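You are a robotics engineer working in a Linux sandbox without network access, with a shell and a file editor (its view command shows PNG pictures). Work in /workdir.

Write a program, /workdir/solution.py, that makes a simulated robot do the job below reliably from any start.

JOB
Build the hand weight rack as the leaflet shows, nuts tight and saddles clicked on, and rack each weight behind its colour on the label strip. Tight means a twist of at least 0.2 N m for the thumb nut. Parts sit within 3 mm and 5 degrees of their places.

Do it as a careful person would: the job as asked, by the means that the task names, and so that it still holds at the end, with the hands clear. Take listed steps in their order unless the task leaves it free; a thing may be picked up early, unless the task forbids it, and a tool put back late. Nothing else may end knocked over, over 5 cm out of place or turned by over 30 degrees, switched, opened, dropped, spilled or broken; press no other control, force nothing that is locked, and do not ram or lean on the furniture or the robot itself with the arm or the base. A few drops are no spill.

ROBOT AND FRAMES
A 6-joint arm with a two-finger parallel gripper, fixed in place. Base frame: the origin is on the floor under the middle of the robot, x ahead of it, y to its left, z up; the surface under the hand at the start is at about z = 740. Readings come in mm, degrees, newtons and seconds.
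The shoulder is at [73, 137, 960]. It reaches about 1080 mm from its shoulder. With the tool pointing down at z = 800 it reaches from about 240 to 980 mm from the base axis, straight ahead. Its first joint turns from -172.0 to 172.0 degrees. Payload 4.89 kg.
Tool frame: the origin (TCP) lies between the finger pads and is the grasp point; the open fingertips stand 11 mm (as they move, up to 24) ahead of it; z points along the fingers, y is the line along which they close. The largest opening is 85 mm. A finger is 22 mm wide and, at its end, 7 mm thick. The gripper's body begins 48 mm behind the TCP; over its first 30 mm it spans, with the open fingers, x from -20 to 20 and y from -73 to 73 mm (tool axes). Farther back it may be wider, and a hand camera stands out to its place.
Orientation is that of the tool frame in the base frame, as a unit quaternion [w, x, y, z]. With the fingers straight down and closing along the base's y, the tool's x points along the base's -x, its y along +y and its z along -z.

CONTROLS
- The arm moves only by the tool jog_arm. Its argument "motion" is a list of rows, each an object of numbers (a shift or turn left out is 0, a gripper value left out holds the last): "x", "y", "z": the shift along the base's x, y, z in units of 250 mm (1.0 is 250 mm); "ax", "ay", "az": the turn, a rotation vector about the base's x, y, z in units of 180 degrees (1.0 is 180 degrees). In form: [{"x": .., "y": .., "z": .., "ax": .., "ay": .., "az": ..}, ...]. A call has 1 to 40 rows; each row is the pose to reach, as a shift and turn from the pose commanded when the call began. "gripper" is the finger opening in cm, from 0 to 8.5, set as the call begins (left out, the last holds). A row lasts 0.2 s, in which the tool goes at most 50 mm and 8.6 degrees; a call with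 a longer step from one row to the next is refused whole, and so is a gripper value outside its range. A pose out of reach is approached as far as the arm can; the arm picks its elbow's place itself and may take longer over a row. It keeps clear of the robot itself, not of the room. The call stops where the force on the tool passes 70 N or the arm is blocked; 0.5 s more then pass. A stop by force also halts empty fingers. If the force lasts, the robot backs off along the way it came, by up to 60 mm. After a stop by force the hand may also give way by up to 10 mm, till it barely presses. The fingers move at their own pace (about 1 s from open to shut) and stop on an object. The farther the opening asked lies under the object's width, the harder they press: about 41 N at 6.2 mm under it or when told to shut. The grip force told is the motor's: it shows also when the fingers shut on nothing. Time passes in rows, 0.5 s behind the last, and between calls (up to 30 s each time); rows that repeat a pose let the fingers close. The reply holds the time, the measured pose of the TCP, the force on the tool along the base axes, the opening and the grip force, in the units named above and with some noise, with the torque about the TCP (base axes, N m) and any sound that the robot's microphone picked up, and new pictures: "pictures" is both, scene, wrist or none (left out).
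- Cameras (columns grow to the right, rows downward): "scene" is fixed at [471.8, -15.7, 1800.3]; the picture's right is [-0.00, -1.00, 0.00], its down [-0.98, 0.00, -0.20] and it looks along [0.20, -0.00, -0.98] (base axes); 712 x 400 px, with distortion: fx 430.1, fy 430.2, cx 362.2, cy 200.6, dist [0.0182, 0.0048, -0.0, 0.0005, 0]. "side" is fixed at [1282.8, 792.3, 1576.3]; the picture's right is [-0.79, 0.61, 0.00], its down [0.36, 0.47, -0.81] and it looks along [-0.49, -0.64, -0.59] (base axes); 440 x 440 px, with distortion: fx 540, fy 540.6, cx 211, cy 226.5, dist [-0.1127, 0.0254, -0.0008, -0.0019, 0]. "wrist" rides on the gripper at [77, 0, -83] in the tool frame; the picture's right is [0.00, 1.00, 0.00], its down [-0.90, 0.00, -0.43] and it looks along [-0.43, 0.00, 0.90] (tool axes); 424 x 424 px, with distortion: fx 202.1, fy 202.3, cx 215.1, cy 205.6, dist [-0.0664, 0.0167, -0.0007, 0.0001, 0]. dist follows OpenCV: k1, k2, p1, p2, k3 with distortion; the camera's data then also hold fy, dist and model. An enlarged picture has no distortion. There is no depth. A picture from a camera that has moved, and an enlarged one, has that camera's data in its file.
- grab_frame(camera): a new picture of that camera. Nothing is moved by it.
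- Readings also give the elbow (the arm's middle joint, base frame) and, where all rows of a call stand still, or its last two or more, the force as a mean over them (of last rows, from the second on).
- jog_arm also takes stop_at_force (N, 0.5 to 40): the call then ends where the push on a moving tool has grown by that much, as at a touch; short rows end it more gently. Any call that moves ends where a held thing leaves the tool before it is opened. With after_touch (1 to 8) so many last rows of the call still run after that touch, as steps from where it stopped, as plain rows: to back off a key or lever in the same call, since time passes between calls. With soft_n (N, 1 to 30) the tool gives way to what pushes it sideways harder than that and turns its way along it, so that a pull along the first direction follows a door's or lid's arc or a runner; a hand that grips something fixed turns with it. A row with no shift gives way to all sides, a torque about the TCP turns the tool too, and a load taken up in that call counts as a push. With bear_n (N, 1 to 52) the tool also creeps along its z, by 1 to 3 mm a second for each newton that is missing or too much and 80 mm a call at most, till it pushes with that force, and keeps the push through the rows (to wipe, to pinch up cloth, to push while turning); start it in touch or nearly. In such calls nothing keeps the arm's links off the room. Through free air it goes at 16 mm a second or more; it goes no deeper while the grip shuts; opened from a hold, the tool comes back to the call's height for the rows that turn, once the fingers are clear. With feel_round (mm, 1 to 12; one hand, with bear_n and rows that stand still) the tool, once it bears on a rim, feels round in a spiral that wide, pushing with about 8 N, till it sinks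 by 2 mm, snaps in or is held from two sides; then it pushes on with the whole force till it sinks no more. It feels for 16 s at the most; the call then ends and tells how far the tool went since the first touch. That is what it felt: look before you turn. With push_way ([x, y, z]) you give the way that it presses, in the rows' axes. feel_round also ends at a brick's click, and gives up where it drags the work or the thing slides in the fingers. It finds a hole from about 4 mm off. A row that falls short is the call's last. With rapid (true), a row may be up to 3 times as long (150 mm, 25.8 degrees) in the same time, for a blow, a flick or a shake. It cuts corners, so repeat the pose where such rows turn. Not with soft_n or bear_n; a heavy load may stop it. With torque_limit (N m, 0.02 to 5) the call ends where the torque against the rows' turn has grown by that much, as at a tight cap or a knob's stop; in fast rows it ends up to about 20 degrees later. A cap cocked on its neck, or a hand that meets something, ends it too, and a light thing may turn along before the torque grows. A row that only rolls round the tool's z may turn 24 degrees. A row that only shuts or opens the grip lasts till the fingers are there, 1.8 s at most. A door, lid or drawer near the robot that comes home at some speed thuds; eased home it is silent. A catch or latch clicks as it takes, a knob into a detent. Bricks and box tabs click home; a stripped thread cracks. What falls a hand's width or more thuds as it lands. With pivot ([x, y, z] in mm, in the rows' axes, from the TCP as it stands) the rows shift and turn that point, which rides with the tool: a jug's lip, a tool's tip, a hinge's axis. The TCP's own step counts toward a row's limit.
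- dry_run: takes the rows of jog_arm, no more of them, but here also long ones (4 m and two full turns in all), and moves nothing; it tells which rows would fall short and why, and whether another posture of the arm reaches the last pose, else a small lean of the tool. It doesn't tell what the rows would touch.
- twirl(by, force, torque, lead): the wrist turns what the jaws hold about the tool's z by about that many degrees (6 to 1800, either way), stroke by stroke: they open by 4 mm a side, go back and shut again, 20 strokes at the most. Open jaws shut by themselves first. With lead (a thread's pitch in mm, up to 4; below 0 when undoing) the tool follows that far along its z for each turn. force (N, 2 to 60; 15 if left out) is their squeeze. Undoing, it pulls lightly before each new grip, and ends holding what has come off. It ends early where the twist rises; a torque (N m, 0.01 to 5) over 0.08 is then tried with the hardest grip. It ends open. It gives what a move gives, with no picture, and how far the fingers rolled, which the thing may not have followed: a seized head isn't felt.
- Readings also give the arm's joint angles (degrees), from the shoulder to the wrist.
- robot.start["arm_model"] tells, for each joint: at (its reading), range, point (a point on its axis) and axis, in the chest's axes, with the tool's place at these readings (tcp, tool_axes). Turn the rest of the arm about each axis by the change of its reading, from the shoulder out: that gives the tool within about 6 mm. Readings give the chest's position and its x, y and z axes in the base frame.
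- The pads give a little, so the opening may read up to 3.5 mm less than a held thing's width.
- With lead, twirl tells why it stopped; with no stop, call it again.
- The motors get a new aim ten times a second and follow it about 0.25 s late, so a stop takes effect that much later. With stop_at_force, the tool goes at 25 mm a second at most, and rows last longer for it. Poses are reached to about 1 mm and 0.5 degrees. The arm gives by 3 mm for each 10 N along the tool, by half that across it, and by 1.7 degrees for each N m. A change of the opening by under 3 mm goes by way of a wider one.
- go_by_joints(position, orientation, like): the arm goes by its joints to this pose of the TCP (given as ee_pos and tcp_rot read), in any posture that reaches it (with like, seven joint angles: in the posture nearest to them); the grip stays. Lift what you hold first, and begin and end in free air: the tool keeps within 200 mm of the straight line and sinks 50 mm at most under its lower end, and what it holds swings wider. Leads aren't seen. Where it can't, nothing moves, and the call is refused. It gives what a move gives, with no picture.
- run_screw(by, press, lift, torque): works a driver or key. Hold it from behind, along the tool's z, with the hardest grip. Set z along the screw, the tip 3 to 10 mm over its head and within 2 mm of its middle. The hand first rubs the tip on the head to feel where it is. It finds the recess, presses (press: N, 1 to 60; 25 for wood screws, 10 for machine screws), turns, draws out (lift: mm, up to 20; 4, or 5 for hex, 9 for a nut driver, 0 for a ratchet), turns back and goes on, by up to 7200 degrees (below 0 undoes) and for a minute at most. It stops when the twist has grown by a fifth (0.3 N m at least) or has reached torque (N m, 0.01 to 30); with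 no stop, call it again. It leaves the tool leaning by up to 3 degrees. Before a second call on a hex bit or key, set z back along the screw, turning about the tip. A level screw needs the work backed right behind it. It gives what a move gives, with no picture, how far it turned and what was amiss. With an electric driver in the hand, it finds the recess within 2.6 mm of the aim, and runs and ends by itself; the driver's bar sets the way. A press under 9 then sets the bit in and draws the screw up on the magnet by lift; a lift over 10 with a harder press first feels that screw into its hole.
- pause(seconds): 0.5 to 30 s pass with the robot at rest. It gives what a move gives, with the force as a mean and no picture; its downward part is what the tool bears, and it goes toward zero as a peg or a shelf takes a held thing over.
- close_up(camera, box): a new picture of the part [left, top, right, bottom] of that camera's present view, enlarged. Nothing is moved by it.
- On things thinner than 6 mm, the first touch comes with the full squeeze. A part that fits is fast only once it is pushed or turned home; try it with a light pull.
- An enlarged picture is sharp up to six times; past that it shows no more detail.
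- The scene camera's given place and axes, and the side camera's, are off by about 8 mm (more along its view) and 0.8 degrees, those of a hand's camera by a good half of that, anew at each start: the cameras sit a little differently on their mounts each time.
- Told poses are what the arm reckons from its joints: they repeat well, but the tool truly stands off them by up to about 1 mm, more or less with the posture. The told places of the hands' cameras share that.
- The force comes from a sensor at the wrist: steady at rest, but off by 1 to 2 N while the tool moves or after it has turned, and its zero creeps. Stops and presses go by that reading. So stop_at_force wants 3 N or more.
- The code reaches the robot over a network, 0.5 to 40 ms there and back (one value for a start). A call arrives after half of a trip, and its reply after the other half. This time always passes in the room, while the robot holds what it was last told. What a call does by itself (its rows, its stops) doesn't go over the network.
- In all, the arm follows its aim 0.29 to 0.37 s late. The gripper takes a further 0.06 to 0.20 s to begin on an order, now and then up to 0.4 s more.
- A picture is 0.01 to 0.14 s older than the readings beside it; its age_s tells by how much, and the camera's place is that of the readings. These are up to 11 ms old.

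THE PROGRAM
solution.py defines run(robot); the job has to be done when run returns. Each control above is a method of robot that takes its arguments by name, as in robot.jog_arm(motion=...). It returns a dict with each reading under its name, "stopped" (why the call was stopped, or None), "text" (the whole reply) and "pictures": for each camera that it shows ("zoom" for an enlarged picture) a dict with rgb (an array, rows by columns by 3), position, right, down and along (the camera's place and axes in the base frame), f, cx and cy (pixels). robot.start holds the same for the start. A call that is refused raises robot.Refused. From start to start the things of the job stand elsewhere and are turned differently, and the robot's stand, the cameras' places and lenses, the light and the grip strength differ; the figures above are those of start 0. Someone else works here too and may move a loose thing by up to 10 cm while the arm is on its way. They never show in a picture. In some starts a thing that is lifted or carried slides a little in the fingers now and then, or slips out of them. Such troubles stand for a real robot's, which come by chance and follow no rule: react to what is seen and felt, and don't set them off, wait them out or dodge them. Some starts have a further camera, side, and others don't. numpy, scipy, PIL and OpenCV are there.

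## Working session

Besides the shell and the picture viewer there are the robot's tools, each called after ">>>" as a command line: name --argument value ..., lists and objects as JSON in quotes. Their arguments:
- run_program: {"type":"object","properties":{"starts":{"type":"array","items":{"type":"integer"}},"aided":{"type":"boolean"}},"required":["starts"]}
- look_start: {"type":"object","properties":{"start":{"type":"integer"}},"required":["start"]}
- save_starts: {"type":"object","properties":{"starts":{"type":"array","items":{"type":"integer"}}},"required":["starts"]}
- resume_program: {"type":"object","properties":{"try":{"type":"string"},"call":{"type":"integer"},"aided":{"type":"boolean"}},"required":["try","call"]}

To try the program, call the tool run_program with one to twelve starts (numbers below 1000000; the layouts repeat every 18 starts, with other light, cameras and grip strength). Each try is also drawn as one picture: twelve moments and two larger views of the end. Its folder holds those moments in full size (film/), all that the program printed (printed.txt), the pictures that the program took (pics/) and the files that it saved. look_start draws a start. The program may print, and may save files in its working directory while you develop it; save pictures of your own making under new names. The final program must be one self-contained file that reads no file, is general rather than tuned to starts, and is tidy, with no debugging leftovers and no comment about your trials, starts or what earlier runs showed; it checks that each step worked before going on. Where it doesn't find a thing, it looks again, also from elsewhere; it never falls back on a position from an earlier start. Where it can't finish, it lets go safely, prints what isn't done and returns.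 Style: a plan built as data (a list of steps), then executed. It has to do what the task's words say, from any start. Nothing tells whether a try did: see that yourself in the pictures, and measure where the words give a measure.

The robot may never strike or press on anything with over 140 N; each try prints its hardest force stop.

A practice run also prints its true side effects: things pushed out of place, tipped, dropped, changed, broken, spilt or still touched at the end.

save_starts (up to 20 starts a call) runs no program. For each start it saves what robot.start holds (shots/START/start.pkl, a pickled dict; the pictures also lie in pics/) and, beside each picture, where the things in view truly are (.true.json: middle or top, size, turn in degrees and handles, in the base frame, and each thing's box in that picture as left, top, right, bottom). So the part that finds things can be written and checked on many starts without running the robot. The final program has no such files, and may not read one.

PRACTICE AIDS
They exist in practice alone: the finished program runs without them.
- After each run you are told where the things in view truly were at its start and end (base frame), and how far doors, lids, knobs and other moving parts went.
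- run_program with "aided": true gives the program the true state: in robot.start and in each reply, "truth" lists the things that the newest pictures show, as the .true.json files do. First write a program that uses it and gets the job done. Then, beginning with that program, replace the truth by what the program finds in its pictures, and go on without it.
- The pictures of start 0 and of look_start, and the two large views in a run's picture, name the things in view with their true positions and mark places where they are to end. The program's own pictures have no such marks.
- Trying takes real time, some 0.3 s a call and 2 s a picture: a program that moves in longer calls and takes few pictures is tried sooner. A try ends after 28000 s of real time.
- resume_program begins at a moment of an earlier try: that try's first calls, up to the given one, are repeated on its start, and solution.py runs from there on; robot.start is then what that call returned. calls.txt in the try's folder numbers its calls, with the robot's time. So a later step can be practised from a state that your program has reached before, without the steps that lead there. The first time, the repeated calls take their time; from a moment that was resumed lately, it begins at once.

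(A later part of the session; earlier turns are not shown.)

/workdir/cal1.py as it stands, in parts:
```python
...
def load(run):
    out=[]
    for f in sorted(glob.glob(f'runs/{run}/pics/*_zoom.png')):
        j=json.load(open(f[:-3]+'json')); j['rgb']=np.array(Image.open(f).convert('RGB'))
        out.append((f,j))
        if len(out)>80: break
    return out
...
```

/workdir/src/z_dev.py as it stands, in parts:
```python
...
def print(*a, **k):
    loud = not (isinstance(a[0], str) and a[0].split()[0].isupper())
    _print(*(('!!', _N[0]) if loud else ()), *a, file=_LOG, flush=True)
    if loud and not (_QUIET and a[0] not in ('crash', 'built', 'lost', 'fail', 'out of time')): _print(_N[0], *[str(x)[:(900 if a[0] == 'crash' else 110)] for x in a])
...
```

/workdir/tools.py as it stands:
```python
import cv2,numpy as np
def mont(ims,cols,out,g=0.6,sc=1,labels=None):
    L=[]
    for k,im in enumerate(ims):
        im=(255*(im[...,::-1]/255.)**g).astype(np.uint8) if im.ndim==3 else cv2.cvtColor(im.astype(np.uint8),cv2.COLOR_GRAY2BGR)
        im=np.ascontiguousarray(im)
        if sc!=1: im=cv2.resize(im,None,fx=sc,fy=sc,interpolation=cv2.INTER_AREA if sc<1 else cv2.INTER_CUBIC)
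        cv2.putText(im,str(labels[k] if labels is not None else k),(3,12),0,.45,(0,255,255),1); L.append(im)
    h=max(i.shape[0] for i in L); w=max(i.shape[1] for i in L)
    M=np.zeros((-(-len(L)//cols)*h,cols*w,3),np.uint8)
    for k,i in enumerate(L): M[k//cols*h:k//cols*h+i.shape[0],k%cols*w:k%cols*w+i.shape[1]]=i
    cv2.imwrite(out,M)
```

View /workdir/v/a.png

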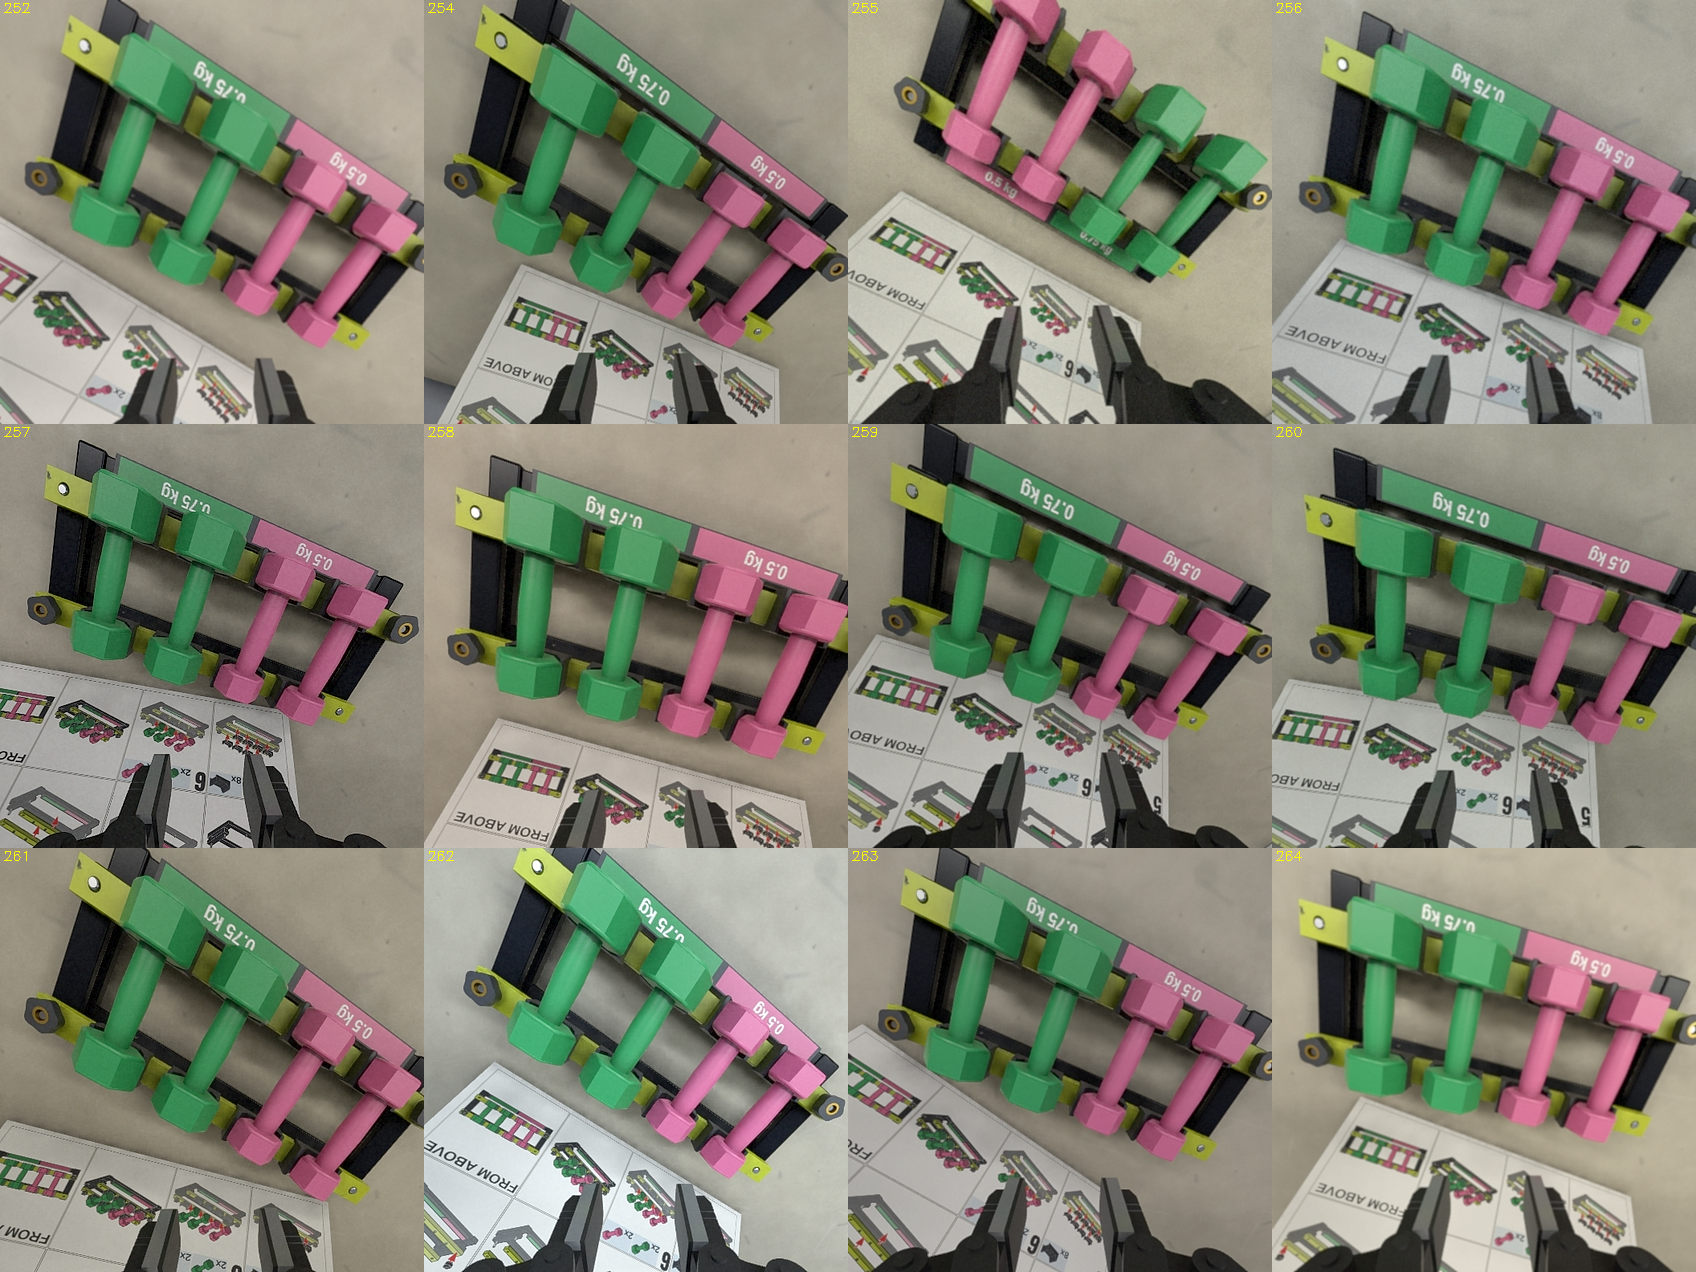

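View /workdir/runs/025_start255/film.png

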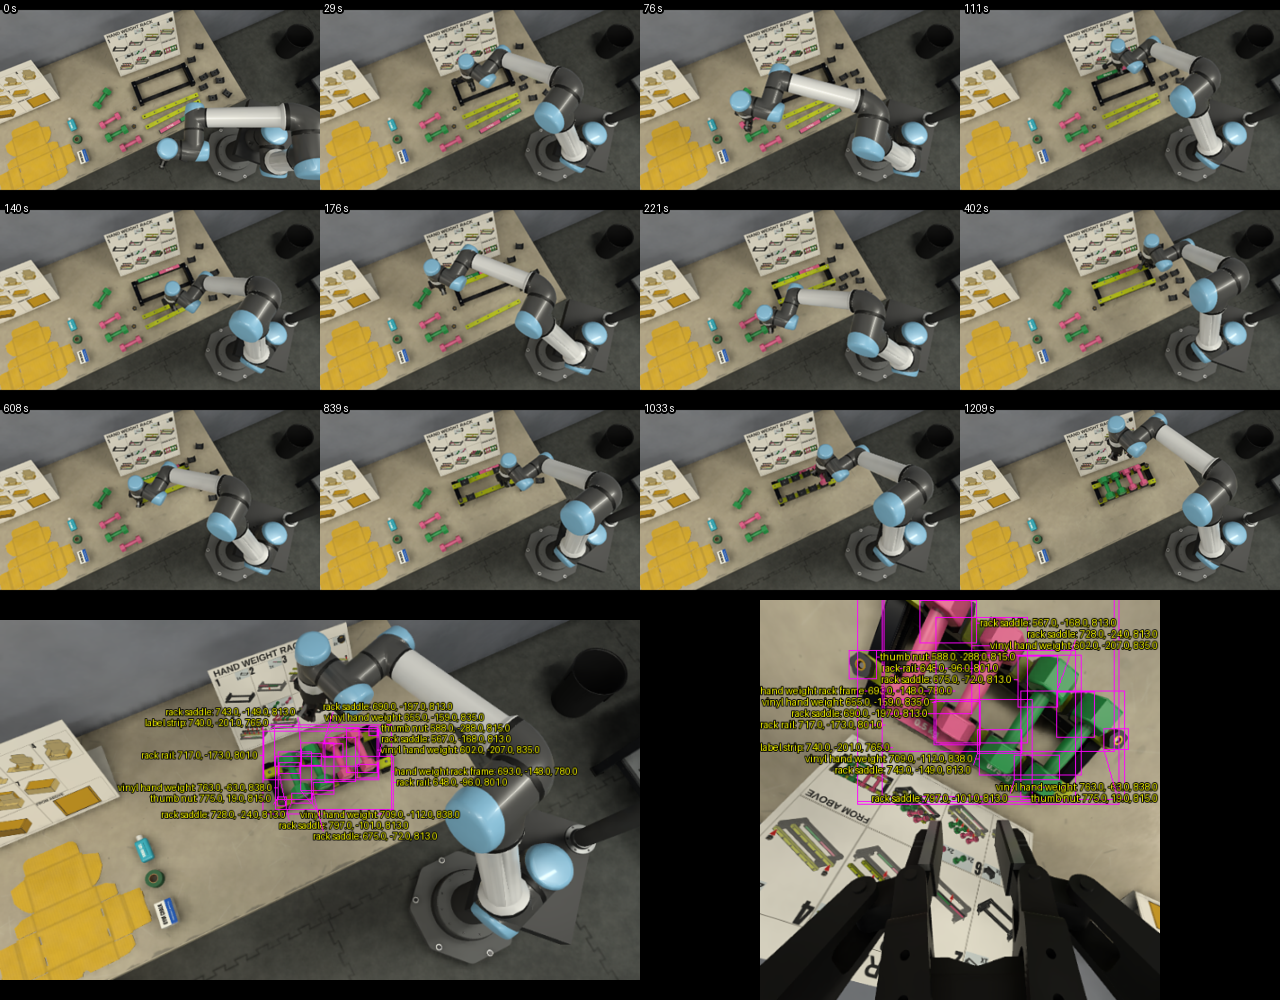

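```bash
cd /workdir && cat > mis.py <<'EOF'
import glob,json,sys,numpy as np
for run in sys.argv[1:]:
    L=[(int(f.split('/')[-1].split('_')[0]),json.load(open(f))) for f in glob.glob(f'runs/{run}/pics/*_zoom.json')]; L.sort(key=lambda a:a[0])
    for i,(n,j) in enumerate(L):
        if n>330 and j['position'][2]>1140 and j['f']<330:
            print(run,[(m,np.round(k['position']).astype(int).tolist(),round(k['f'])) for m,k in L[i-3:i+3]])
EOF
python3 mis.py 025_start254 025_start259 025_start260 024_start250
```

```text
025_start254 [(588, [395, -228, 943], 1050), (605, [678, -314, 1012], 466), (607, [932, -83, 1012], 466), (609, [302, -241, 1162], 291), (610, [302, -241, 1162], 1189), (613, [431, -191, 943], 1050)]
025_start254 [(670, [668, -324, 1012], 466), (673, [916, -24, 926], 548), (684, [928, -9, 833], 336), (693, [757, 38, 1162], 291), (694, [757, 38, 1162], 1003), (698, [760, 17, 946], 534)]
025_start254 [(753, [896, -91, 1012], 485), (757, [915, -44, 898], 547), (769, [964, -45, 816], 348), (778, [742, 72, 1162], 291), (779, [742, 72, 1162], 945), (783, [746, 53, 950], 512)]
025_start259 [(558, [674, -406, 945], 1038), (572, [670, -389, 1013], 452), (574, [906, -138, 1014], 452), (576, [571, -421, 1163], 271), (577, [571, -421, 1163], 1180), (580, [634, -447, 944], 1024)]
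025_start259 [(676, [669, -389, 1014], 454), (680, [910, -52, 927], 528), (692, [924, -38, 834], 315), (701, [549, -134, 1162], 271), (702, [549, -134, 1162], 1014), (706, [567, -102, 947], 516)]
025_start259 [(760, [669, -388, 1013], 454), (764, [995, 38, 946], 479), (774, [1047, 45, 868], 258), (783, [562, -122, 1163], 271), (784, [562, -122, 1163], 957), (788, [581, -87, 950], 494)]
025_start260 [(568, [523, -358, 945], 1050), (582, [640, -453, 1013], 460), (584, [870, -200, 1014], 462), (586, [410, -354, 1163], 283), (587, [410, -354, 1163], 1177), (590, [477, -394, 944], 1052)]
025_start260 [(706, [859, -208, 1014], 461), (709, [934, -222, 912], 516), (721, [983, -228, 832], 311), (729, [684, -12, 1163], 283), (730, [684, -12, 1163], 968), (734, [686, -16, 950], 504)]
024_start250 [(516, [541, 81, 948], 539), (531, [673, -183, 1014], 472), (533, [418, -414, 1013], 469), (536, [527, 113, 1163], 299), (537, [527, 113, 1163], 1084), (540, [765, -49, 948], 538)]
```

```bash
cd /workdir && python3 - <<'EOF'
import numpy as np
from PIL import Image
from tools import mont
S=[('025_start254',(588,609,613)),('025_start259',(558,576,580)),('025_start260',(568,586,590)),('024_start250',(516,536,537))]
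ims=[];ls=[]
for k in range(3):
    for r,ns in S:
        ims.append((255*(np.array(Image.open(f'runs/{r}/pics/{ns[k]:03d}_zoom.png').convert('RGB').resize((320,320)))/255)**0.7).astype(np.uint8)); ls.append(r[-3:]+':'+str(ns[k]))
mont(ims,4,'v/a.png',1,1,ls)
import json
for r,ns in S:
    P=[]
    for n in (ns[0],ns[2]):
        j=json.load(open(f'runs/{r}/pics/{n:03d}_zoom.json'))
        d=np.array(j['along'])+(212-j['cx'])/j['f']*np.array(j['right'])+(212-j['cy'])/j['f']*np.array(j['down']); p=np.array(j['position']); P.append(p+d*(755-p[2])/d[2])
    print(r,np.round(P),np.linalg.norm(P[0]-P[1]).round())
EOF
grep -h "twirl" runs/023_start23[46]/log.txt | cut -c1-420 | head -8
```

```text
025_start254 [[ 356. -295.  755.]
 [ 414. -264.  755.]] 65.0
025_start259 [[ 630. -469.  755.]
 [ 593. -512.  755.]] 57.0
025_start260 [[ 461. -405.  755.]
 [ 538. -347.  755.]] 96.0
024_start250 [[604. 131. 755.]
 [644.  93. 755.]] 56.0
```

View /workdir/v/a.png

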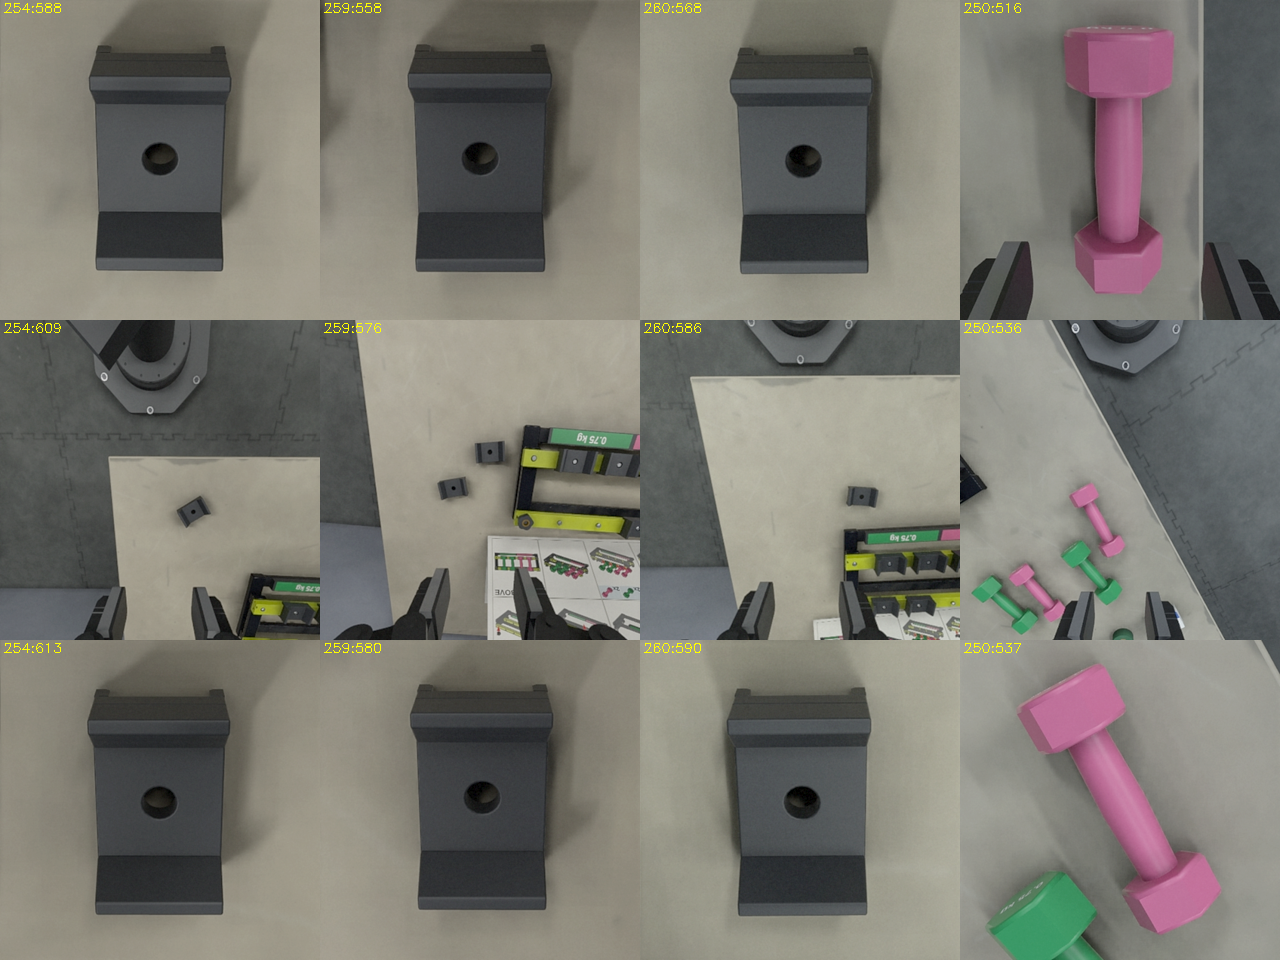

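```bash
cd /workdir && grep -h "twirl" runs/014_start18[45]/log.txt | grep -v "still turning" | cut -c1-460 | sed -n '1,6p'; grep -h "twirl" runs/0{14,19,20}_*/log.txt | sed -n "s/.*'torque': 0.4} .*gap [0-9.]* [0-9.]* \(.\+\) \[.*/\1/p" | sed 's/[0-9.]\+/N/g' | sort | uniq -c | cut -c1-260
```

```text
CALL 257 twirl {'by': 1800, 'lead': 1.25, 'torque': 0.4} t 361.0 [711.2, -91.9, 837.8] F [8.3, 6.4, 7.1] M [-0.93, 1.16, -0.1] gap 38.9 0.2  ['fingers rolled: 1080.0', 'strokes: 7']
CALL 258 twirl {'by': 1800, 'lead': 1.25, 'torque': 0.4} t 424.4 [712.0, -92.7, 834.5] F [8.9, 6.4, 7.1] M [-0.94, 1.23, -0.08] gap 38.9 0.1  ['fingers rolled: 900.0', 'strokes: 6']
CALL 259 twirl {'by': 1800, 'lead': 1.25, 'torque': 0.4} t 459.3 [711.7, -92.3, 834.9] F [2.4, 1.6, 1.2] M [-0.25, 0.32, -0.04] gap 38.9 0.1 the twist at the wrist rose to the torque asked for ['fingers rolled: 201.0', 'strokes: 4']
CALL 291 twirl {'by': 1800, 'lead': 1.25, 'torque': 0.4} t 565.9 [526.9, -400.9, 839.0] F [4.2, 2.2, 3.7] M [-0.33, 0.6, -0.05] gap 38.9 0.0  ['fingers rolled: 1040.0', 'strokes: 7']
CALL 292 twirl {'by': 1800, 'lead': 1.25, 'torque': 0.4} t 629.8 [527.6, -401.3, 835.9] F [3.9, 2.9, 3.9] M [-0.4, 0.57, -0.06] gap 38.9 0.0  ['fingers rolled: 900.0', 'strokes: 6']
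CALL 293 twirl {'by': 1800, 'lead': 1.25, 'torque': 0.4} t 665.8 [527.6, -401.3, 835.1] F [-2.2, -1.6, -1.9] M [0.22, -0.26, 0.01] gap 38.9 0.1 the twist at the wrist rose to the torque asked for ['fingers rolled: 226.0', 'strokes: 4']
     27 the twist at the wrist rose to the torque asked for
```

>>> run_program --starts '[265,266,267,268,269,270,271,272,273,274,275,276]'

```text
start 265: the program ran to its end; ended at 1252 s after 739 calls; force stops 0; side effects: none; picture: runs/026_start265/film.png
truly, at the start (base frame, mm): hand weight rack frame middle [736.0, -141.0, 780.0], turned 46.0 degrees; rack rail middle [634.0, -51.0, 751.0], turned -129.0 degrees; rack rail middle [578.0, 15.0, 751.0], turned -139.0 degrees; label strip middle [501.0, 44.0, 747.0], turned -135.0 degrees; vinyl hand weight middle [959.0, 107.0, 761.0], turned -29.0 degrees; vinyl hand weight middle [774.0, 277.0, 761.0], turned -49.0 degrees; vinyl hand weight middle [1045.0, 26.0, 764.0], turned -46.0 degrees; vinyl hand weight middle [897.0, 252.0, 764.0], turned -45.0 degrees; thumb nut middle [670.0, 205.0, 749.0], turned -121.0 degrees; rack saddle middle [372.0, -120.0, 754.0], turned -157.0 degrees; rack saddle middle [448.0, -193.0, 754.0], turned 153.0 degrees; rack saddle middle [501.0, -256.0, 754.0], turned -81.0 degrees; rack saddle middle [576.0, -382.0, 754.0], turned 91.0 degrees; thumb nut middle [803.0, 164.0, 749.0], turned -157.0 degrees; rack saddle middle [281.0, -192.0, 754.0], turned -137.0 degrees; rack saddle middle [348.0, -279.0, 754.0], turned -106.0 degrees
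truly, at the end (base frame, mm): hand weight rack frame middle [736.0, -141.0, 780.0], turned 46.0 degrees; rack rail middle [687.0, -93.0, 801.0], turned -134.0 degrees; rack rail middle [761.0, -166.0, 801.0], turned -134.0 degrees; label strip middle [787.0, -190.0, 765.0], turned 46.0 degrees; vinyl hand weight middle [699.0, -155.0, 835.0], turned -134.0 degrees; vinyl hand weight middle [649.0, -207.0, 835.0], turned -134.0 degrees; vinyl hand weight middle [799.0, -52.0, 838.0], turned -134.0 degrees; vinyl hand weight middle [750.0, -104.0, 838.0], turned -134.0 degrees; thumb nut middle [641.0, -289.0, 815.0], turned -131.0 degrees; rack saddle middle [836.0, -88.0, 813.0], turned -134.0 degrees; rack saddle middle [786.0, -140.0, 813.0], turned -134.0 degrees; rack saddle middle [661.0, -119.0, 813.0], turned -134.0 degrees; rack saddle middle [611.0, -170.0, 813.0], turned 46.0 degrees; thumb nut middle [806.0, 31.0, 815.0], turned 166.0 degrees; rack saddle middle [762.0, -16.0, 813.0], turned -134.0 degrees; rack saddle middle [712.0, -67.0, 813.0], turned -134.0 degrees
pink weight in place 1: a move was stopped (stopped in row 8: the held thing left the tool; the commanded pose is now the measured one)
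The rack is built and the weights are racked.

start 266: the program ran to its end; ended at 1698 s after 921 calls; force stops 0; side effects: none; picture: runs/026_start266/film.png
truly, at the start (base frame, mm): hand weight rack frame middle [710.0, -205.0, 780.0], turned -128.0 degrees; rack rail middle [626.0, -71.0, 751.0], turned -135.0 degrees; rack rail middle [575.0, -53.0, 751.0], turned -137.0 degrees; label strip middle [552.0, 1.0, 747.0], turned -138.0 degrees; vinyl hand weight middle [906.0, 81.0, 761.0], turned -52.0 degrees; vinyl hand weight middle [818.0, 235.0, 761.0], turned -43.0 degrees; vinyl hand weight middle [998.0, 42.0, 764.0], turned -57.0 degrees; vinyl hand weight middle [880.0, 172.0, 764.0], turned -41.0 degrees; thumb nut middle [679.0, 149.0, 749.0], turned -130.0 degrees; rack saddle middle [396.0, -227.0, 754.0], turned -130.0 degrees; rack saddle middle [379.0, -155.0, 754.0], turned -131.0 degrees; rack saddle middle [456.0, -300.0, 754.0], turned -26.0 degrees; rack saddle middle [526.0, -400.0, 754.0], turned 176.0 degrees; thumb nut middle [869.0, -36.0, 749.0], turned 117.0 degrees; rack saddle middle [305.0, -257.0, 754.0], turned -59.0 degrees; rack saddle middle [346.0, -358.0, 754.0], turned -101.0 degrees
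truly, at the end (base frame, mm): hand weight rack frame middle [710.0, -204.0, 780.0], turned -128.0 degrees; rack rail middle [764.0, -247.0, 801.0], turned -128.0 degrees; rack rail middle [682.0, -183.0, 801.0], turned -128.0 degrees; label strip middle [653.0, -161.0, 765.0], turned -128.0 degrees; vinyl hand weight middle [746.0, -186.0, 835.0], turned -128.0 degrees; vinyl hand weight middle [790.0, -129.0, 835.0], turned -128.0 degrees; vinyl hand weight middle [657.0, -301.0, 838.0], turned -127.0 degrees; vinyl hand weight middle [701.0, -243.0, 838.0], turned -127.0 degrees; thumb nut middle [787.0, -47.0, 815.0], turned -156.0 degrees; rack saddle middle [829.0, -161.0, 813.0], turned -127.0 degrees; rack saddle middle [785.0, -218.0, 813.0], turned -127.0 degrees; rack saddle middle [660.0, -212.0, 813.0], turned 53.0 degrees; rack saddle middle [616.0, -269.0, 813.0], turned -127.0 degrees; thumb nut middle [659.0, -383.0, 815.0], turned -87.0 degrees; rack saddle middle [748.0, -98.0, 813.0], turned 52.0 degrees; rack saddle middle [704.0, -155.0, 813.0], turned -127.0 degrees
label strip: the label strip has slipped
label strip: the label strip was not grasped as meant
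front rail: the rail has slipped
saddle 2 on the back rail: the saddle has slipped
saddle 2 on the back rail: a move was stopped (stopped in row 1: the held thing left the tool; the commanded pose is now the measured one)
The rack is built and the weights are racked.

start 267: the program ran to its end; ended at 2130 s after 726 calls; force stops 0; side effects: none; picture: runs/026_start267/film.png
truly, at the start (base frame, mm): hand weight rack frame middle [707.0, -285.0, 780.0], turned -128.0 degrees; rack rail middle [592.0, -171.0, 751.0], turned -136.0 degrees; rack rail middle [555.0, -135.0, 751.0], turned -137.0 degrees; label strip middle [527.0, -92.0, 747.0], turned -136.0 degrees; vinyl hand weight middle [953.0, 37.0, 761.0], turned -13.0 degrees; vinyl hand weight middle [809.0, 185.0, 761.0], turned -34.0 degrees; vinyl hand weight middle [958.0, -120.0, 764.0], turned -44.0 degrees; vinyl hand weight middle [873.0, 109.0, 764.0], turned -41.0 degrees; thumb nut middle [791.0, 30.0, 749.0], turned -99.0 degrees; rack saddle middle [373.0, -285.0, 754.0], turned 70.0 degrees; rack saddle middle [440.0, -344.0, 754.0], turned -38.0 degrees; rack saddle middle [478.0, -414.0, 754.0], turned -135.0 degrees; rack saddle middle [598.0, -525.0, 754.0], turned -16.0 degrees; thumb nut middle [812.0, -27.0, 749.0], turned -132.0 degrees; rack saddle middle [293.0, -309.0, 754.0], turned -142.0 degrees; rack saddle middle [355.0, -419.0, 754.0], turned -116.0 degrees
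truly, at the end (base frame, mm): hand weight rack frame middle [706.0, -285.0, 780.0], turned -128.0 degrees; rack rail middle [761.0, -326.0, 801.0], turned -128.0 degrees; rack rail middle [679.0, -263.0, 801.0], turned -128.0 degrees; label strip middle [650.0, -242.0, 765.0], turned -128.0 degrees; vinyl hand weight middle [953.0, 37.0, 761.0], turned -13.0 degrees; vinyl hand weight middle [809.0, 185.0, 761.0], turned -34.0 degrees; vinyl hand weight middle [958.0, -120.0, 764.0], turned -44.0 degrees; vinyl hand weight middle [873.0, 109.0, 764.0], turned -41.0 degrees; thumb nut middle [784.0, -128.0, 815.0], turned -79.0 degrees; rack saddle middle [373.0, -285.0, 754.0], turned 70.0 degrees; rack saddle middle [440.0, -344.0, 754.0], turned -38.0 degrees; rack saddle middle [478.0, -414.0, 754.0], turned -135.0 degrees; rack saddle middle [598.0, -525.0, 754.0], turned -16.0 degrees; thumb nut middle [655.0, -463.0, 815.0], turned -81.0 degrees; rack saddle middle [293.0, -309.0, 754.0], turned -142.0 degrees; rack saddle middle [355.0, -419.0, 754.0], turned -116.0 degrees
nut on the back rail: the nut does not come tight
nut on the back rail: the fingers cannot get at the thumb nut
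nut on the back rail: the thumb nut is caught on something
nut on the back rail: the thumb nut is caught on something
nut on the back rail: the fingers cannot get at the thumb nut
nut on the back rail: the thumb nut is caught on something
nut on the back rail: the thumb nut is caught on something
nut on the back rail: the fingers cannot get at the thumb nut
Stopping: gave up on the nut on the back rail
Not done: nut on the back rail, saddle 1 on the front rail, saddle 2 on the front rail, saddle 3 on the front rail, saddle 4 on the front rail, saddle 1 on the back rail, saddle 2 on the back rail, saddle 3 on the back rail, saddle 4 on the back rail, pink weight in place 1, pink weight in place 2, green weight in place 3, green weight in place 4

start 268: the program ran to its end; ended at 1156 s after 620 calls; force stops 0; side effects: none; picture: runs/026_start268/film.png
truly, at the start (base frame, mm): hand weight rack frame middle [552.0, -295.0, 780.0], turned -138.0 degrees; rack rail middle [471.0, -164.0, 751.0], turned -131.0 degrees; rack rail middle [428.0, -131.0, 751.0], turned -135.0 degrees; label strip middle [392.0, -75.0, 747.0], turned -136.0 degrees; vinyl hand weight middle [821.0, 5.0, 761.0], turned -45.0 degrees; vinyl hand weight middle [601.0, 131.0, 761.0], turned -50.0 degrees; vinyl hand weight middle [866.0, -57.0, 764.0], turned -40.0 degrees; vinyl hand weight middle [746.0, 106.0, 764.0], turned -40.0 degrees; thumb nut middle [527.0, 42.0, 749.0], turned -156.0 degrees; rack saddle middle [227.0, -263.0, 754.0], turned -140.0 degrees; rack saddle middle [253.0, -327.0, 754.0], turned -137.0 degrees; rack saddle middle [345.0, -441.0, 754.0], turned -137.0 degrees; rack saddle middle [414.0, -504.0, 754.0], turned 19.0 degrees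; thumb nut middle [722.0, -104.0, 749.0], turned -130.0 degrees; rack saddle middle [118.0, -382.0, 754.0], turned -115.0 degrees; rack saddle middle [207.0, -436.0, 754.0], turned -78.0 degrees
truly, at the end (base frame, mm): hand weight rack frame middle [552.0, -294.0, 780.0], turned -138.0 degrees; rack rail middle [598.0, -346.0, 801.0], turned -138.0 degrees; rack rail middle [529.0, -269.0, 801.0], turned -138.0 degrees; label strip middle [504.0, -242.0, 765.0], turned -138.0 degrees; vinyl hand weight middle [591.0, -284.0, 835.0], turned -138.0 degrees; vinyl hand weight middle [644.0, -235.0, 835.0], turned -138.0 degrees; vinyl hand weight middle [485.0, -380.0, 838.0], turned -138.0 degrees; vinyl hand weight middle [537.0, -331.0, 838.0], turned -138.0 degrees; thumb nut middle [471.0, -461.0, 815.0], turned -164.0 degrees; rack saddle middle [678.0, -273.0, 813.0], turned -138.0 degrees; rack saddle middle [625.0, -321.0, 813.0], turned -138.0 degrees; rack saddle middle [572.0, -370.0, 813.0], turned -138.0 degrees; rack saddle middle [518.0, -418.0, 813.0], turned 42.0 degrees; thumb nut middle [656.0, -153.0, 815.0], turned -91.0 degrees; rack saddle middle [609.0, -197.0, 813.0], turned -138.0 degrees; rack saddle middle [555.0, -245.0, 813.0], turned -138.0 degrees
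The rack is built and the weights are racked.

start 269: the program ran to its end; ended at 1225 s after 699 calls; force stops 0; side effects: none; picture: runs/026_start269/film.png
truly, at the start (base frame, mm): hand weight rack frame middle [639.0, -295.0, 780.0], turned -131.0 degrees; rack rail middle [568.0, -145.0, 751.0], turned -134.0 degrees; rack rail middle [499.0, -131.0, 751.0], turned -135.0 degrees; label strip middle [465.0, -103.0, 747.0], turned -134.0 degrees; vinyl hand weight middle [869.0, 39.0, 761.0], turned -35.0 degrees; vinyl hand weight middle [657.0, 120.0, 761.0], turned -47.0 degrees; vinyl hand weight middle [934.0, -71.0, 764.0], turned -13.0 degrees; vinyl hand weight middle [779.0, 73.0, 764.0], turned -52.0 degrees; thumb nut middle [593.0, 41.0, 749.0], turned -175.0 degrees; rack saddle middle [306.0, -299.0, 754.0], turned -134.0 degrees; rack saddle middle [403.0, -321.0, 754.0], turned 82.0 degrees; rack saddle middle [401.0, -420.0, 754.0], turned -114.0 degrees; rack saddle middle [494.0, -541.0, 754.0], turned -156.0 degrees; thumb nut middle [826.0, -142.0, 749.0], turned 167.0 degrees; rack saddle middle [217.0, -363.0, 754.0], turned 151.0 degrees; rack saddle middle [350.0, -385.0, 754.0], turned -132.0 degrees
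truly, at the end (base frame, mm): hand weight rack frame middle [639.0, -295.0, 780.0], turned -131.0 degrees; rack rail middle [611.0, -273.0, 801.0], turned -131.0 degrees; rack rail middle [691.0, -341.0, 801.0], turned -131.0 degrees; label strip middle [585.0, -249.0, 765.0], turned -131.0 degrees; vinyl hand weight middle [676.0, -279.0, 835.0], turned -131.0 degrees; vinyl hand weight middle [722.0, -225.0, 835.0], turned -130.0 degrees; vinyl hand weight middle [582.0, -389.0, 838.0], turned 49.0 degrees; vinyl hand weight middle [628.0, -334.0, 838.0], turned -131.0 degrees; thumb nut middle [579.0, -471.0, 815.0], turned 129.0 degrees; rack saddle middle [682.0, -191.0, 813.0], turned -131.0 degrees; rack saddle middle [635.0, -245.0, 813.0], turned 49.0 degrees; rack saddle middle [667.0, -368.0, 813.0], turned -131.0 degrees; rack saddle middle [620.0, -422.0, 813.0], turned -131.0 degrees; thumb nut middle [724.0, -142.0, 815.0], turned 127.0 degrees; rack saddle middle [761.0, -259.0, 813.0], turned -131.0 degrees; rack saddle middle [714.0, -313.0, 813.0], turned -131.0 degrees
The rack is built and the weights are racked.

start 270: the program ran to its end; ended at 1176 s after 708 calls; force stops 0; side effects: none; picture: runs/026_start270/film.png
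truly, at the start (base frame, mm): hand weight rack frame middle [734.0, -176.0, 780.0], turned -135.0 degrees; rack rail middle [647.0, -77.0, 751.0], turned -132.0 degrees; rack rail middle [605.0, -21.0, 751.0], turned -135.0 degrees; label strip middle [586.0, 37.0, 747.0], turned -131.0 degrees; vinyl hand weight middle [939.0, 38.0, 761.0], turned -64.0 degrees; vinyl hand weight middle [820.0, 250.0, 761.0], turned -28.0 degrees; vinyl hand weight middle [1037.0, -19.0, 764.0], turned -29.0 degrees; vinyl hand weight middle [886.0, 177.0, 764.0], turned -48.0 degrees; thumb nut middle [751.0, 171.0, 749.0], turned -132.0 degrees; rack saddle middle [421.0, -172.0, 754.0], turned -162.0 degrees; rack saddle middle [457.0, -268.0, 754.0], turned 163.0 degrees; rack saddle middle [530.0, -319.0, 754.0], turned 55.0 degrees; rack saddle middle [577.0, -376.0, 754.0], turned -153.0 degrees; thumb nut middle [839.0, 79.0, 749.0], turned -150.0 degrees; rack saddle middle [336.0, -213.0, 754.0], turned -121.0 degrees; rack saddle middle [386.0, -302.0, 754.0], turned -135.0 degrees
truly, at the end (base frame, mm): hand weight rack frame middle [733.0, -176.0, 780.0], turned -135.0 degrees; rack rail middle [782.0, -225.0, 801.0], turned -135.0 degrees; rack rail middle [709.0, -150.0, 801.0], turned -136.0 degrees; label strip middle [684.0, -125.0, 765.0], turned -136.0 degrees; vinyl hand weight middle [822.0, -112.0, 835.0], turned -135.0 degrees; vinyl hand weight middle [772.0, -162.0, 835.0], turned -135.0 degrees; vinyl hand weight middle [669.0, -264.0, 838.0], turned -135.0 degrees; vinyl hand weight middle [721.0, -213.0, 838.0], turned -135.0 degrees; thumb nut middle [660.0, -346.0, 815.0], turned -165.0 degrees; rack saddle middle [786.0, -74.0, 813.0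], turned -135.0 degrees; rack saddle middle [735.0, -125.0, 813.0], turned -136.0 degrees; rack saddle middle [684.0, -175.0, 813.0], turned 44.0 degrees; rack saddle middle [632.0, -226.0, 813.0], turned -135.0 degrees; thumb nut middle [831.0, -30.0, 815.0], turned -163.0 degrees; rack saddle middle [859.0, -149.0, 813.0], turned -135.0 degrees; rack saddle middle [808.0, -199.0, 813.0], turned -136.0 degrees
The rack is built and the weights are racked.

start 271: the program ran to its end; ended at 1220 s after 717 calls; force stops 0; side effects: none; picture: runs/026_start271/film.png
truly, at the start (base frame, mm): hand weight rack frame middle [700.0, -131.0, 780.0], turned -133.0 degrees; rack rail middle [600.0, -56.0, 751.0], turned -134.0 degrees; rack rail middle [561.0, -8.0, 751.0], turned -140.0 degrees; label strip middle [501.0, 34.0, 747.0], turned -139.0 degrees; vinyl hand weight middle [935.0, 128.0, 761.0], turned -74.0 degrees; vinyl hand weight middle [818.0, 311.0, 761.0], turned -45.0 degrees; vinyl hand weight middle [1046.0, 56.0, 764.0], turned -73.0 degrees; vinyl hand weight middle [886.0, 256.0, 764.0], turned -42.0 degrees; thumb nut middle [783.0, 184.0, 749.0], turned -133.0 degrees; rack saddle middle [347.0, -157.0, 754.0], turned -156.0 degrees; rack saddle middle [410.0, -200.0, 754.0], turned -122.0 degrees; rack saddle middle [463.0, -273.0, 754.0], turned 107.0 degrees; rack saddle middle [583.0, -375.0, 754.0], turned -155.0 degrees; thumb nut middle [721.0, 157.0, 749.0], turned 91.0 degrees; rack saddle middle [295.0, -238.0, 754.0], turned -113.0 degrees; rack saddle middle [337.0, -334.0, 754.0], turned -143.0 degrees
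truly, at the end (base frame, mm): hand weight rack frame middle [700.0, -131.0, 780.0], turned -132.0 degrees; rack rail middle [750.0, -178.0, 801.0], turned -132.0 degrees; rack rail middle [673.0, -108.0, 801.0], turned -133.0 degrees; label strip middle [648.0, -84.0, 765.0], turned -133.0 degrees; vinyl hand weight middle [786.0, -63.0, 835.0], turned -133.0 degrees; vinyl hand weight middle [737.0, -116.0, 835.0], turned -132.0 degrees; vinyl hand weight middle [639.0, -223.0, 838.0], turned -132.0 degrees; vinyl hand weight middle [688.0, -169.0, 838.0], turned -133.0 degrees; thumb nut middle [790.0, 19.0, 815.0], turned -154.0 degrees; rack saddle middle [746.0, -28.0, 813.0], turned -132.0 degrees; rack saddle middle [774.0, -151.0, 813.0], turned -133.0 degrees; rack saddle middle [649.0, -134.0, 813.0], turned -133.0 degrees; rack saddle middle [600.0, -187.0, 813.0], turned -133.0 degrees; thumb nut middle [634.0, -305.0, 815.0], turned 133.0 degrees; rack saddle middle [823.0, -98.0, 813.0], turned -132.0 degrees; rack saddle middle [697.0, -81.0, 813.0], turned -133.0 degrees
saddle 1 on the front rail: the saddle was not grasped as meant
The rack is built and the weights are racked.

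start 272: the program ran to its end; ended at 1314 s after 773 calls; force stops 0; side effects: none; picture: runs/026_start272/film.png
truly, at the start (base frame, mm): hand weight rack frame middle [800.0, -203.0, 780.0], turned -138.0 degrees; rack rail middle [670.0, -127.0, 751.0], turned -135.0 degrees; rack rail middle [617.0, -81.0, 751.0], turned -131.0 degrees; label strip middle [577.0, -28.0, 747.0], turned -133.0 degrees; vinyl hand weight middle [981.0, 70.0, 761.0], turned -35.0 degrees; vinyl hand weight middle [853.0, 246.0, 761.0], turned -45.0 degrees; vinyl hand weight middle [1062.0, 8.0, 764.0], turned -52.0 degrees; vinyl hand weight middle [946.0, 185.0, 764.0], turned -46.0 degrees; thumb nut middle [760.0, 86.0, 749.0], turned 31.0 degrees; rack saddle middle [449.0, -245.0, 754.0], turned -130.0 degrees; rack saddle middle [492.0, -287.0, 754.0], turned -139.0 degrees; rack saddle middle [545.0, -341.0, 754.0], turned -127.0 degrees; rack saddle middle [653.0, -447.0, 754.0], turned -146.0 degrees; thumb nut middle [826.0, 62.0, 749.0], turned -124.0 degrees; rack saddle middle [356.0, -295.0, 754.0], turned -119.0 degrees; rack saddle middle [404.0, -212.0, 754.0], turned -125.0 degrees
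truly, at the end (base frame, mm): hand weight rack frame middle [800.0, -203.0, 780.0], turned -138.0 degrees; rack rail middle [776.0, -176.0, 801.0], turned -138.0 degrees; rack rail middle [846.0, -254.0, 801.0], turned -138.0 degrees; label strip middle [752.0, -151.0, 765.0], turned -138.0 degrees; vinyl hand weight middle [838.0, -192.0, 835.0], turned -138.0 degrees; vinyl hand weight middle [891.0, -142.0, 835.0], turned -138.0 degrees; vinyl hand weight middle [732.0, -289.0, 838.0], turned -138.0 degrees; vinyl hand weight middle [785.0, -240.0, 838.0], turned -138.0 degrees; thumb nut middle [903.0, -61.0, 815.0], turned 59.0 degrees; rack saddle middle [856.0, -103.0, 813.0], turned -137.0 degrees; rack saddle middle [802.0, -152.0, 813.0], turned -138.0 degrees; rack saddle middle [819.0, -278.0, 813.0], turned -138.0 degrees; rack saddle middle [696.0, -249.0, 813.0], turned -138.0 degrees; thumb nut middle [719.0, -370.0, 815.0], turned -89.0 degrees; rack saddle middle [926.0, -181.0, 813.0], turned 43.0 degrees; rack saddle middle [873.0, -230.0, 813.0], turned -137.0 degrees
label strip: the fingers met something on their way to the label strip
The rack is built and the weights are racked.

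start 273: the program ran to its end; ended at 1229 s after 730 calls; force stops 0; side effects: none; picture: runs/026_start273/film.png
truly, at the start (base frame, mm): hand weight rack frame middle [693.0, -148.0, 780.0], turned 42.0 degrees; rack rail middle [602.0, -28.0, 751.0], turned -137.0 degrees; rack rail middle [568.0, 16.0, 751.0], turned -133.0 degrees; label strip middle [514.0, 39.0, 747.0], turned -131.0 degrees; vinyl hand weight middle [915.0, 183.0, 761.0], turned -38.0 degrees; vinyl hand weight middle [746.0, 270.0, 761.0], turned -42.0 degrees; vinyl hand weight middle [1016.0, 73.0, 764.0], turned -11.0 degrees; vinyl hand weight middle [846.0, 243.0, 764.0], turned -42.0 degrees; thumb nut middle [767.0, 168.0, 749.0], turned -122.0 degrees; rack saddle middle [370.0, -165.0, 754.0], turned -152.0 degrees; rack saddle middle [446.0, -212.0, 754.0], turned -137.0 degrees; rack saddle middle [464.0, -279.0, 754.0], turned -130.0 degrees; rack saddle middle [575.0, -370.0, 754.0], turned -146.0 degrees; thumb nut middle [806.0, 62.0, 749.0], turned -119.0 degrees; rack saddle middle [293.0, -224.0, 754.0], turned 161.0 degrees; rack saddle middle [360.0, -292.0, 754.0], turned -157.0 degrees
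truly, at the end (base frame, mm): hand weight rack frame middle [693.0, -147.0, 780.0], turned 42.0 degrees; rack rail middle [716.0, -173.0, 801.0], turned -138.0 degrees; rack rail middle [647.0, -96.0, 801.0], turned -138.0 degrees; label strip middle [740.0, -200.0, 765.0], turned 42.0 degrees; vinyl hand weight middle [654.0, -158.0, 835.0], turned -138.0 degrees; vinyl hand weight middle [601.0, -207.0, 835.0], turned -138.0 degrees; vinyl hand weight middle [762.0, -62.0, 838.0], turned -138.0 degrees; vinyl hand weight middle [708.0, -110.0, 838.0], turned -138.0 degrees; thumb nut middle [588.0, -288.0, 815.0], turned -130.0 degrees; rack saddle middle [728.0, -24.0, 813.0], turned -138.0 degrees; rack saddle middle [743.0, -149.0, 813.0], turned -138.0 degrees; rack saddle middle [690.0, -197.0, 813.0], turned -138.0 degrees; rack saddle middle [567.0, -168.0, 813.0], turned -138.0 degrees; thumb nut middle [775.0, 19.0, 815.0], turned -129.0 degrees; rack saddle middle [797.0, -101.0, 813.0], turned -138.0 degrees; rack saddle middle [674.0, -72.0, 813.0], turned -138.0 degrees
label strip: the fingers met something on their way to the label strip
The rack is built and the weights are racked.

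start 274: the program ran to its end; ended at 1183 s after 683 calls; force stops 0; side effects: none; picture: runs/026_start274/film.png
truly, at the start (base frame, mm): hand weight rack frame middle [608.0, -234.0, 780.0], turned -138.0 degrees; rack rail middle [510.0, -131.0, 751.0], turned -132.0 degrees; rack rail middle [448.0, -108.0, 751.0], turned -135.0 degrees; label strip middle [394.0, -92.0, 747.0], turned -136.0 degrees; vinyl hand weight middle [873.0, 10.0, 761.0], turned -43.0 degrees; vinyl hand weight middle [655.0, 178.0, 761.0], turned -39.0 degrees; vinyl hand weight middle [913.0, -79.0, 764.0], turned -42.0 degrees; vinyl hand weight middle [762.0, 146.0, 764.0], turned -41.0 degrees; thumb nut middle [664.0, 60.0, 749.0], turned -150.0 degrees; rack saddle middle [232.0, -236.0, 754.0], turned -116.0 degrees; rack saddle middle [327.0, -309.0, 754.0], turned -126.0 degrees; rack saddle middle [381.0, -379.0, 754.0], turned -93.0 degrees; rack saddle middle [489.0, -454.0, 754.0], turned -103.0 degrees; thumb nut middle [788.0, -59.0, 749.0], turned -133.0 degrees; rack saddle middle [180.0, -356.0, 754.0], turned -127.0 degrees; rack saddle middle [236.0, -428.0, 754.0], turned -153.0 degrees
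truly, at the end (base frame, mm): hand weight rack frame middle [608.0, -234.0, 780.0], turned -138.0 degrees; rack rail middle [654.0, -286.0, 801.0], turned -138.0 degrees; rack rail middle [584.0, -209.0, 801.0], turned -138.0 degrees; label strip middle [559.0, -182.0, 765.0], turned -137.0 degrees; vinyl hand weight middle [647.0, -222.0, 835.0], turned -138.0 degrees; vinyl hand weight middle [700.0, -174.0, 835.0], turned -138.0 degrees; vinyl hand weight middle [539.0, -320.0, 838.0], turned -137.0 degrees; vinyl hand weight middle [593.0, -271.0, 838.0], turned -138.0 degrees; thumb nut middle [711.0, -92.0, 815.0], turned -163.0 degrees; rack saddle middle [734.0, -213.0, 813.0], turned -138.0 degrees; rack saddle middle [611.0, -184.0, 813.0], turned -137.0 degrees; rack saddle middle [558.0, -233.0, 813.0], turned -138.0 degrees; rack saddle middle [504.0, -281.0, 813.0], turned -138.0 degrees; thumb nut middle [527.0, -401.0, 815.0], turned -168.0 degrees; rack saddle middle [664.0, -136.0, 813.0], turned -137.0 degrees; rack saddle middle [680.0, -261.0, 813.0], turned -138.0 degrees
The rack is built and the weights are racked.

start 275: the program ran to its end; ended at 1206 s after 700 calls; force stops 0; side effects: none; picture: runs/026_start275/film.png
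truly, at the start (base frame, mm): hand weight rack frame middle [639.0, -279.0, 780.0], turned -138.0 degrees; rack rail middle [540.0, -193.0, 751.0], turned -137.0 degrees; rack rail middle [476.0, -144.0, 751.0], turned -132.0 degrees; label strip middle [447.0, -93.0, 747.0], turned -132.0 degrees; vinyl hand weight middle [898.0, 35.0, 761.0], turned -17.0 degrees; vinyl hand weight middle [726.0, 147.0, 761.0], turned -48.0 degrees; vinyl hand weight middle [974.0, -78.0, 764.0], turned -9.0 degrees; vinyl hand weight middle [810.0, 109.0, 764.0], turned -37.0 degrees; thumb nut middle [693.0, 35.0, 749.0], turned -164.0 degrees; rack saddle middle [287.0, -298.0, 754.0], turned -134.0 degrees; rack saddle middle [360.0, -346.0, 754.0], turned -148.0 degrees; rack saddle middle [399.0, -407.0, 754.0], turned -154.0 degrees; rack saddle middle [491.0, -485.0, 754.0], turned -127.0 degrees; thumb nut middle [780.0, -23.0, 749.0], turned -157.0 degrees; rack saddle middle [191.0, -356.0, 754.0], turned -97.0 degrees; rack saddle middle [282.0, -399.0, 754.0], turned -126.0 degrees
truly, at the end (base frame, mm): hand weight rack frame middle [639.0, -279.0, 780.0], turned -138.0 degrees; rack rail middle [686.0, -330.0, 801.0], turned -138.0 degrees; rack rail middle [615.0, -253.0, 801.0], turned -138.0 degrees; label strip middle [591.0, -227.0, 765.0], turned -138.0 degrees; vinyl hand weight middle [678.0, -268.0, 835.0], turned 42.0 degrees; vinyl hand weight middle [730.0, -218.0, 835.0], turned -138.0 degrees; vinyl hand weight middle [570.0, -364.0, 838.0], turned 42.0 degrees; vinyl hand weight middle [624.0, -315.0, 838.0], turned -138.0 degrees; thumb nut middle [558.0, -446.0, 815.0], turned 121.0 degrees; rack saddle middle [766.0, -257.0, 813.0],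 turned -138.0 degrees; rack saddle middle [713.0, -305.0, 813.0], turned -137.0 degrees; rack saddle middle [659.0, -354.0, 813.0], turned -138.0 degrees; rack saddle middle [535.0, -325.0, 813.0], turned -138.0 degrees; thumb nut middle [743.0, -137.0, 815.0], turned -94.0 degrees; rack saddle middle [695.0, -180.0, 813.0], turned -138.0 degrees; rack saddle middle [642.0, -229.0, 813.0], turned -138.0 degrees
nut on the front rail: the thumb nut was not grasped as meant
The rack is built and the weights are racked.

start 276: the program ran to its end; ended at 1186 s after 690 calls; force stops 0; side effects: none; picture: runs/026_start276/film.png
truly, at the start (base frame, mm): hand weight rack frame middle [562.0, -305.0, 780.0], turned -139.0 degrees; rack rail middle [445.0, -211.0, 751.0], turned -141.0 degrees; rack rail middle [431.0, -128.0, 751.0], turned -134.0 degrees; label strip middle [380.0, -88.0, 747.0], turned -136.0 degrees; vinyl hand weight middle [764.0, -29.0, 761.0], turned -41.0 degrees; vinyl hand weight middle [677.0, 188.0, 761.0], turned -35.0 degrees; vinyl hand weight middle [871.0, -64.0, 764.0], turned -59.0 degrees; vinyl hand weight middle [728.0, 120.0, 764.0], turned -48.0 degrees; thumb nut middle [653.0, 27.0, 749.0], turned -164.0 degrees; rack saddle middle [224.0, -231.0, 754.0], turned -134.0 degrees; rack saddle middle [266.0, -353.0, 754.0], turned 142.0 degrees; rack saddle middle [327.0, -424.0, 754.0], turned -135.0 degrees; rack saddle middle [413.0, -499.0, 754.0], turned -132.0 degrees; thumb nut middle [697.0, -6.0, 749.0], turned -133.0 degrees; rack saddle middle [179.0, -352.0, 754.0], turned -53.0 degrees; rack saddle middle [223.0, -432.0, 754.0], turned -127.0 degrees
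truly, at the end (base frame, mm): hand weight rack frame middle [562.0, -305.0, 780.0], turned -139.0 degrees; rack rail middle [539.0, -278.0, 801.0], turned -139.0 degrees; rack rail middle [608.0, -356.0, 801.0], turned -139.0 degrees; label strip middle [516.0, -252.0, 765.0], turned -139.0 degrees; vinyl hand weight middle [601.0, -294.0, 835.0], turned -139.0 degrees; vinyl hand weight middle [655.0, -247.0, 835.0], turned -139.0 degrees; vinyl hand weight middle [546.0, -342.0, 838.0], turned -138.0 degrees; vinyl hand weight middle [492.0, -389.0, 838.0], turned -139.0 degrees; thumb nut middle [669.0, -165.0, 815.0], turned -168.0 degrees; rack saddle middle [620.0, -207.0, 813.0], turned -139.0 degrees; rack saddle middle [635.0, -332.0, 813.0], turned -139.0 degrees; rack saddle middle [581.0, -380.0, 813.0], turned -139.0 degrees; rack saddle middle [527.0, -427.0, 813.0], turned -139.0 degrees; thumb nut middle [478.0, -470.0, 815.0], turned -95.0 degrees; rack saddle middle [689.0, -285.0, 813.0], turned -139.0 degrees; rack saddle middle [566.0, -255.0, 813.0], turned -139.0 degrees
saddle 3 on the front rail: the saddle was not grasped as meant
The rack is built and the weights are racked.
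```

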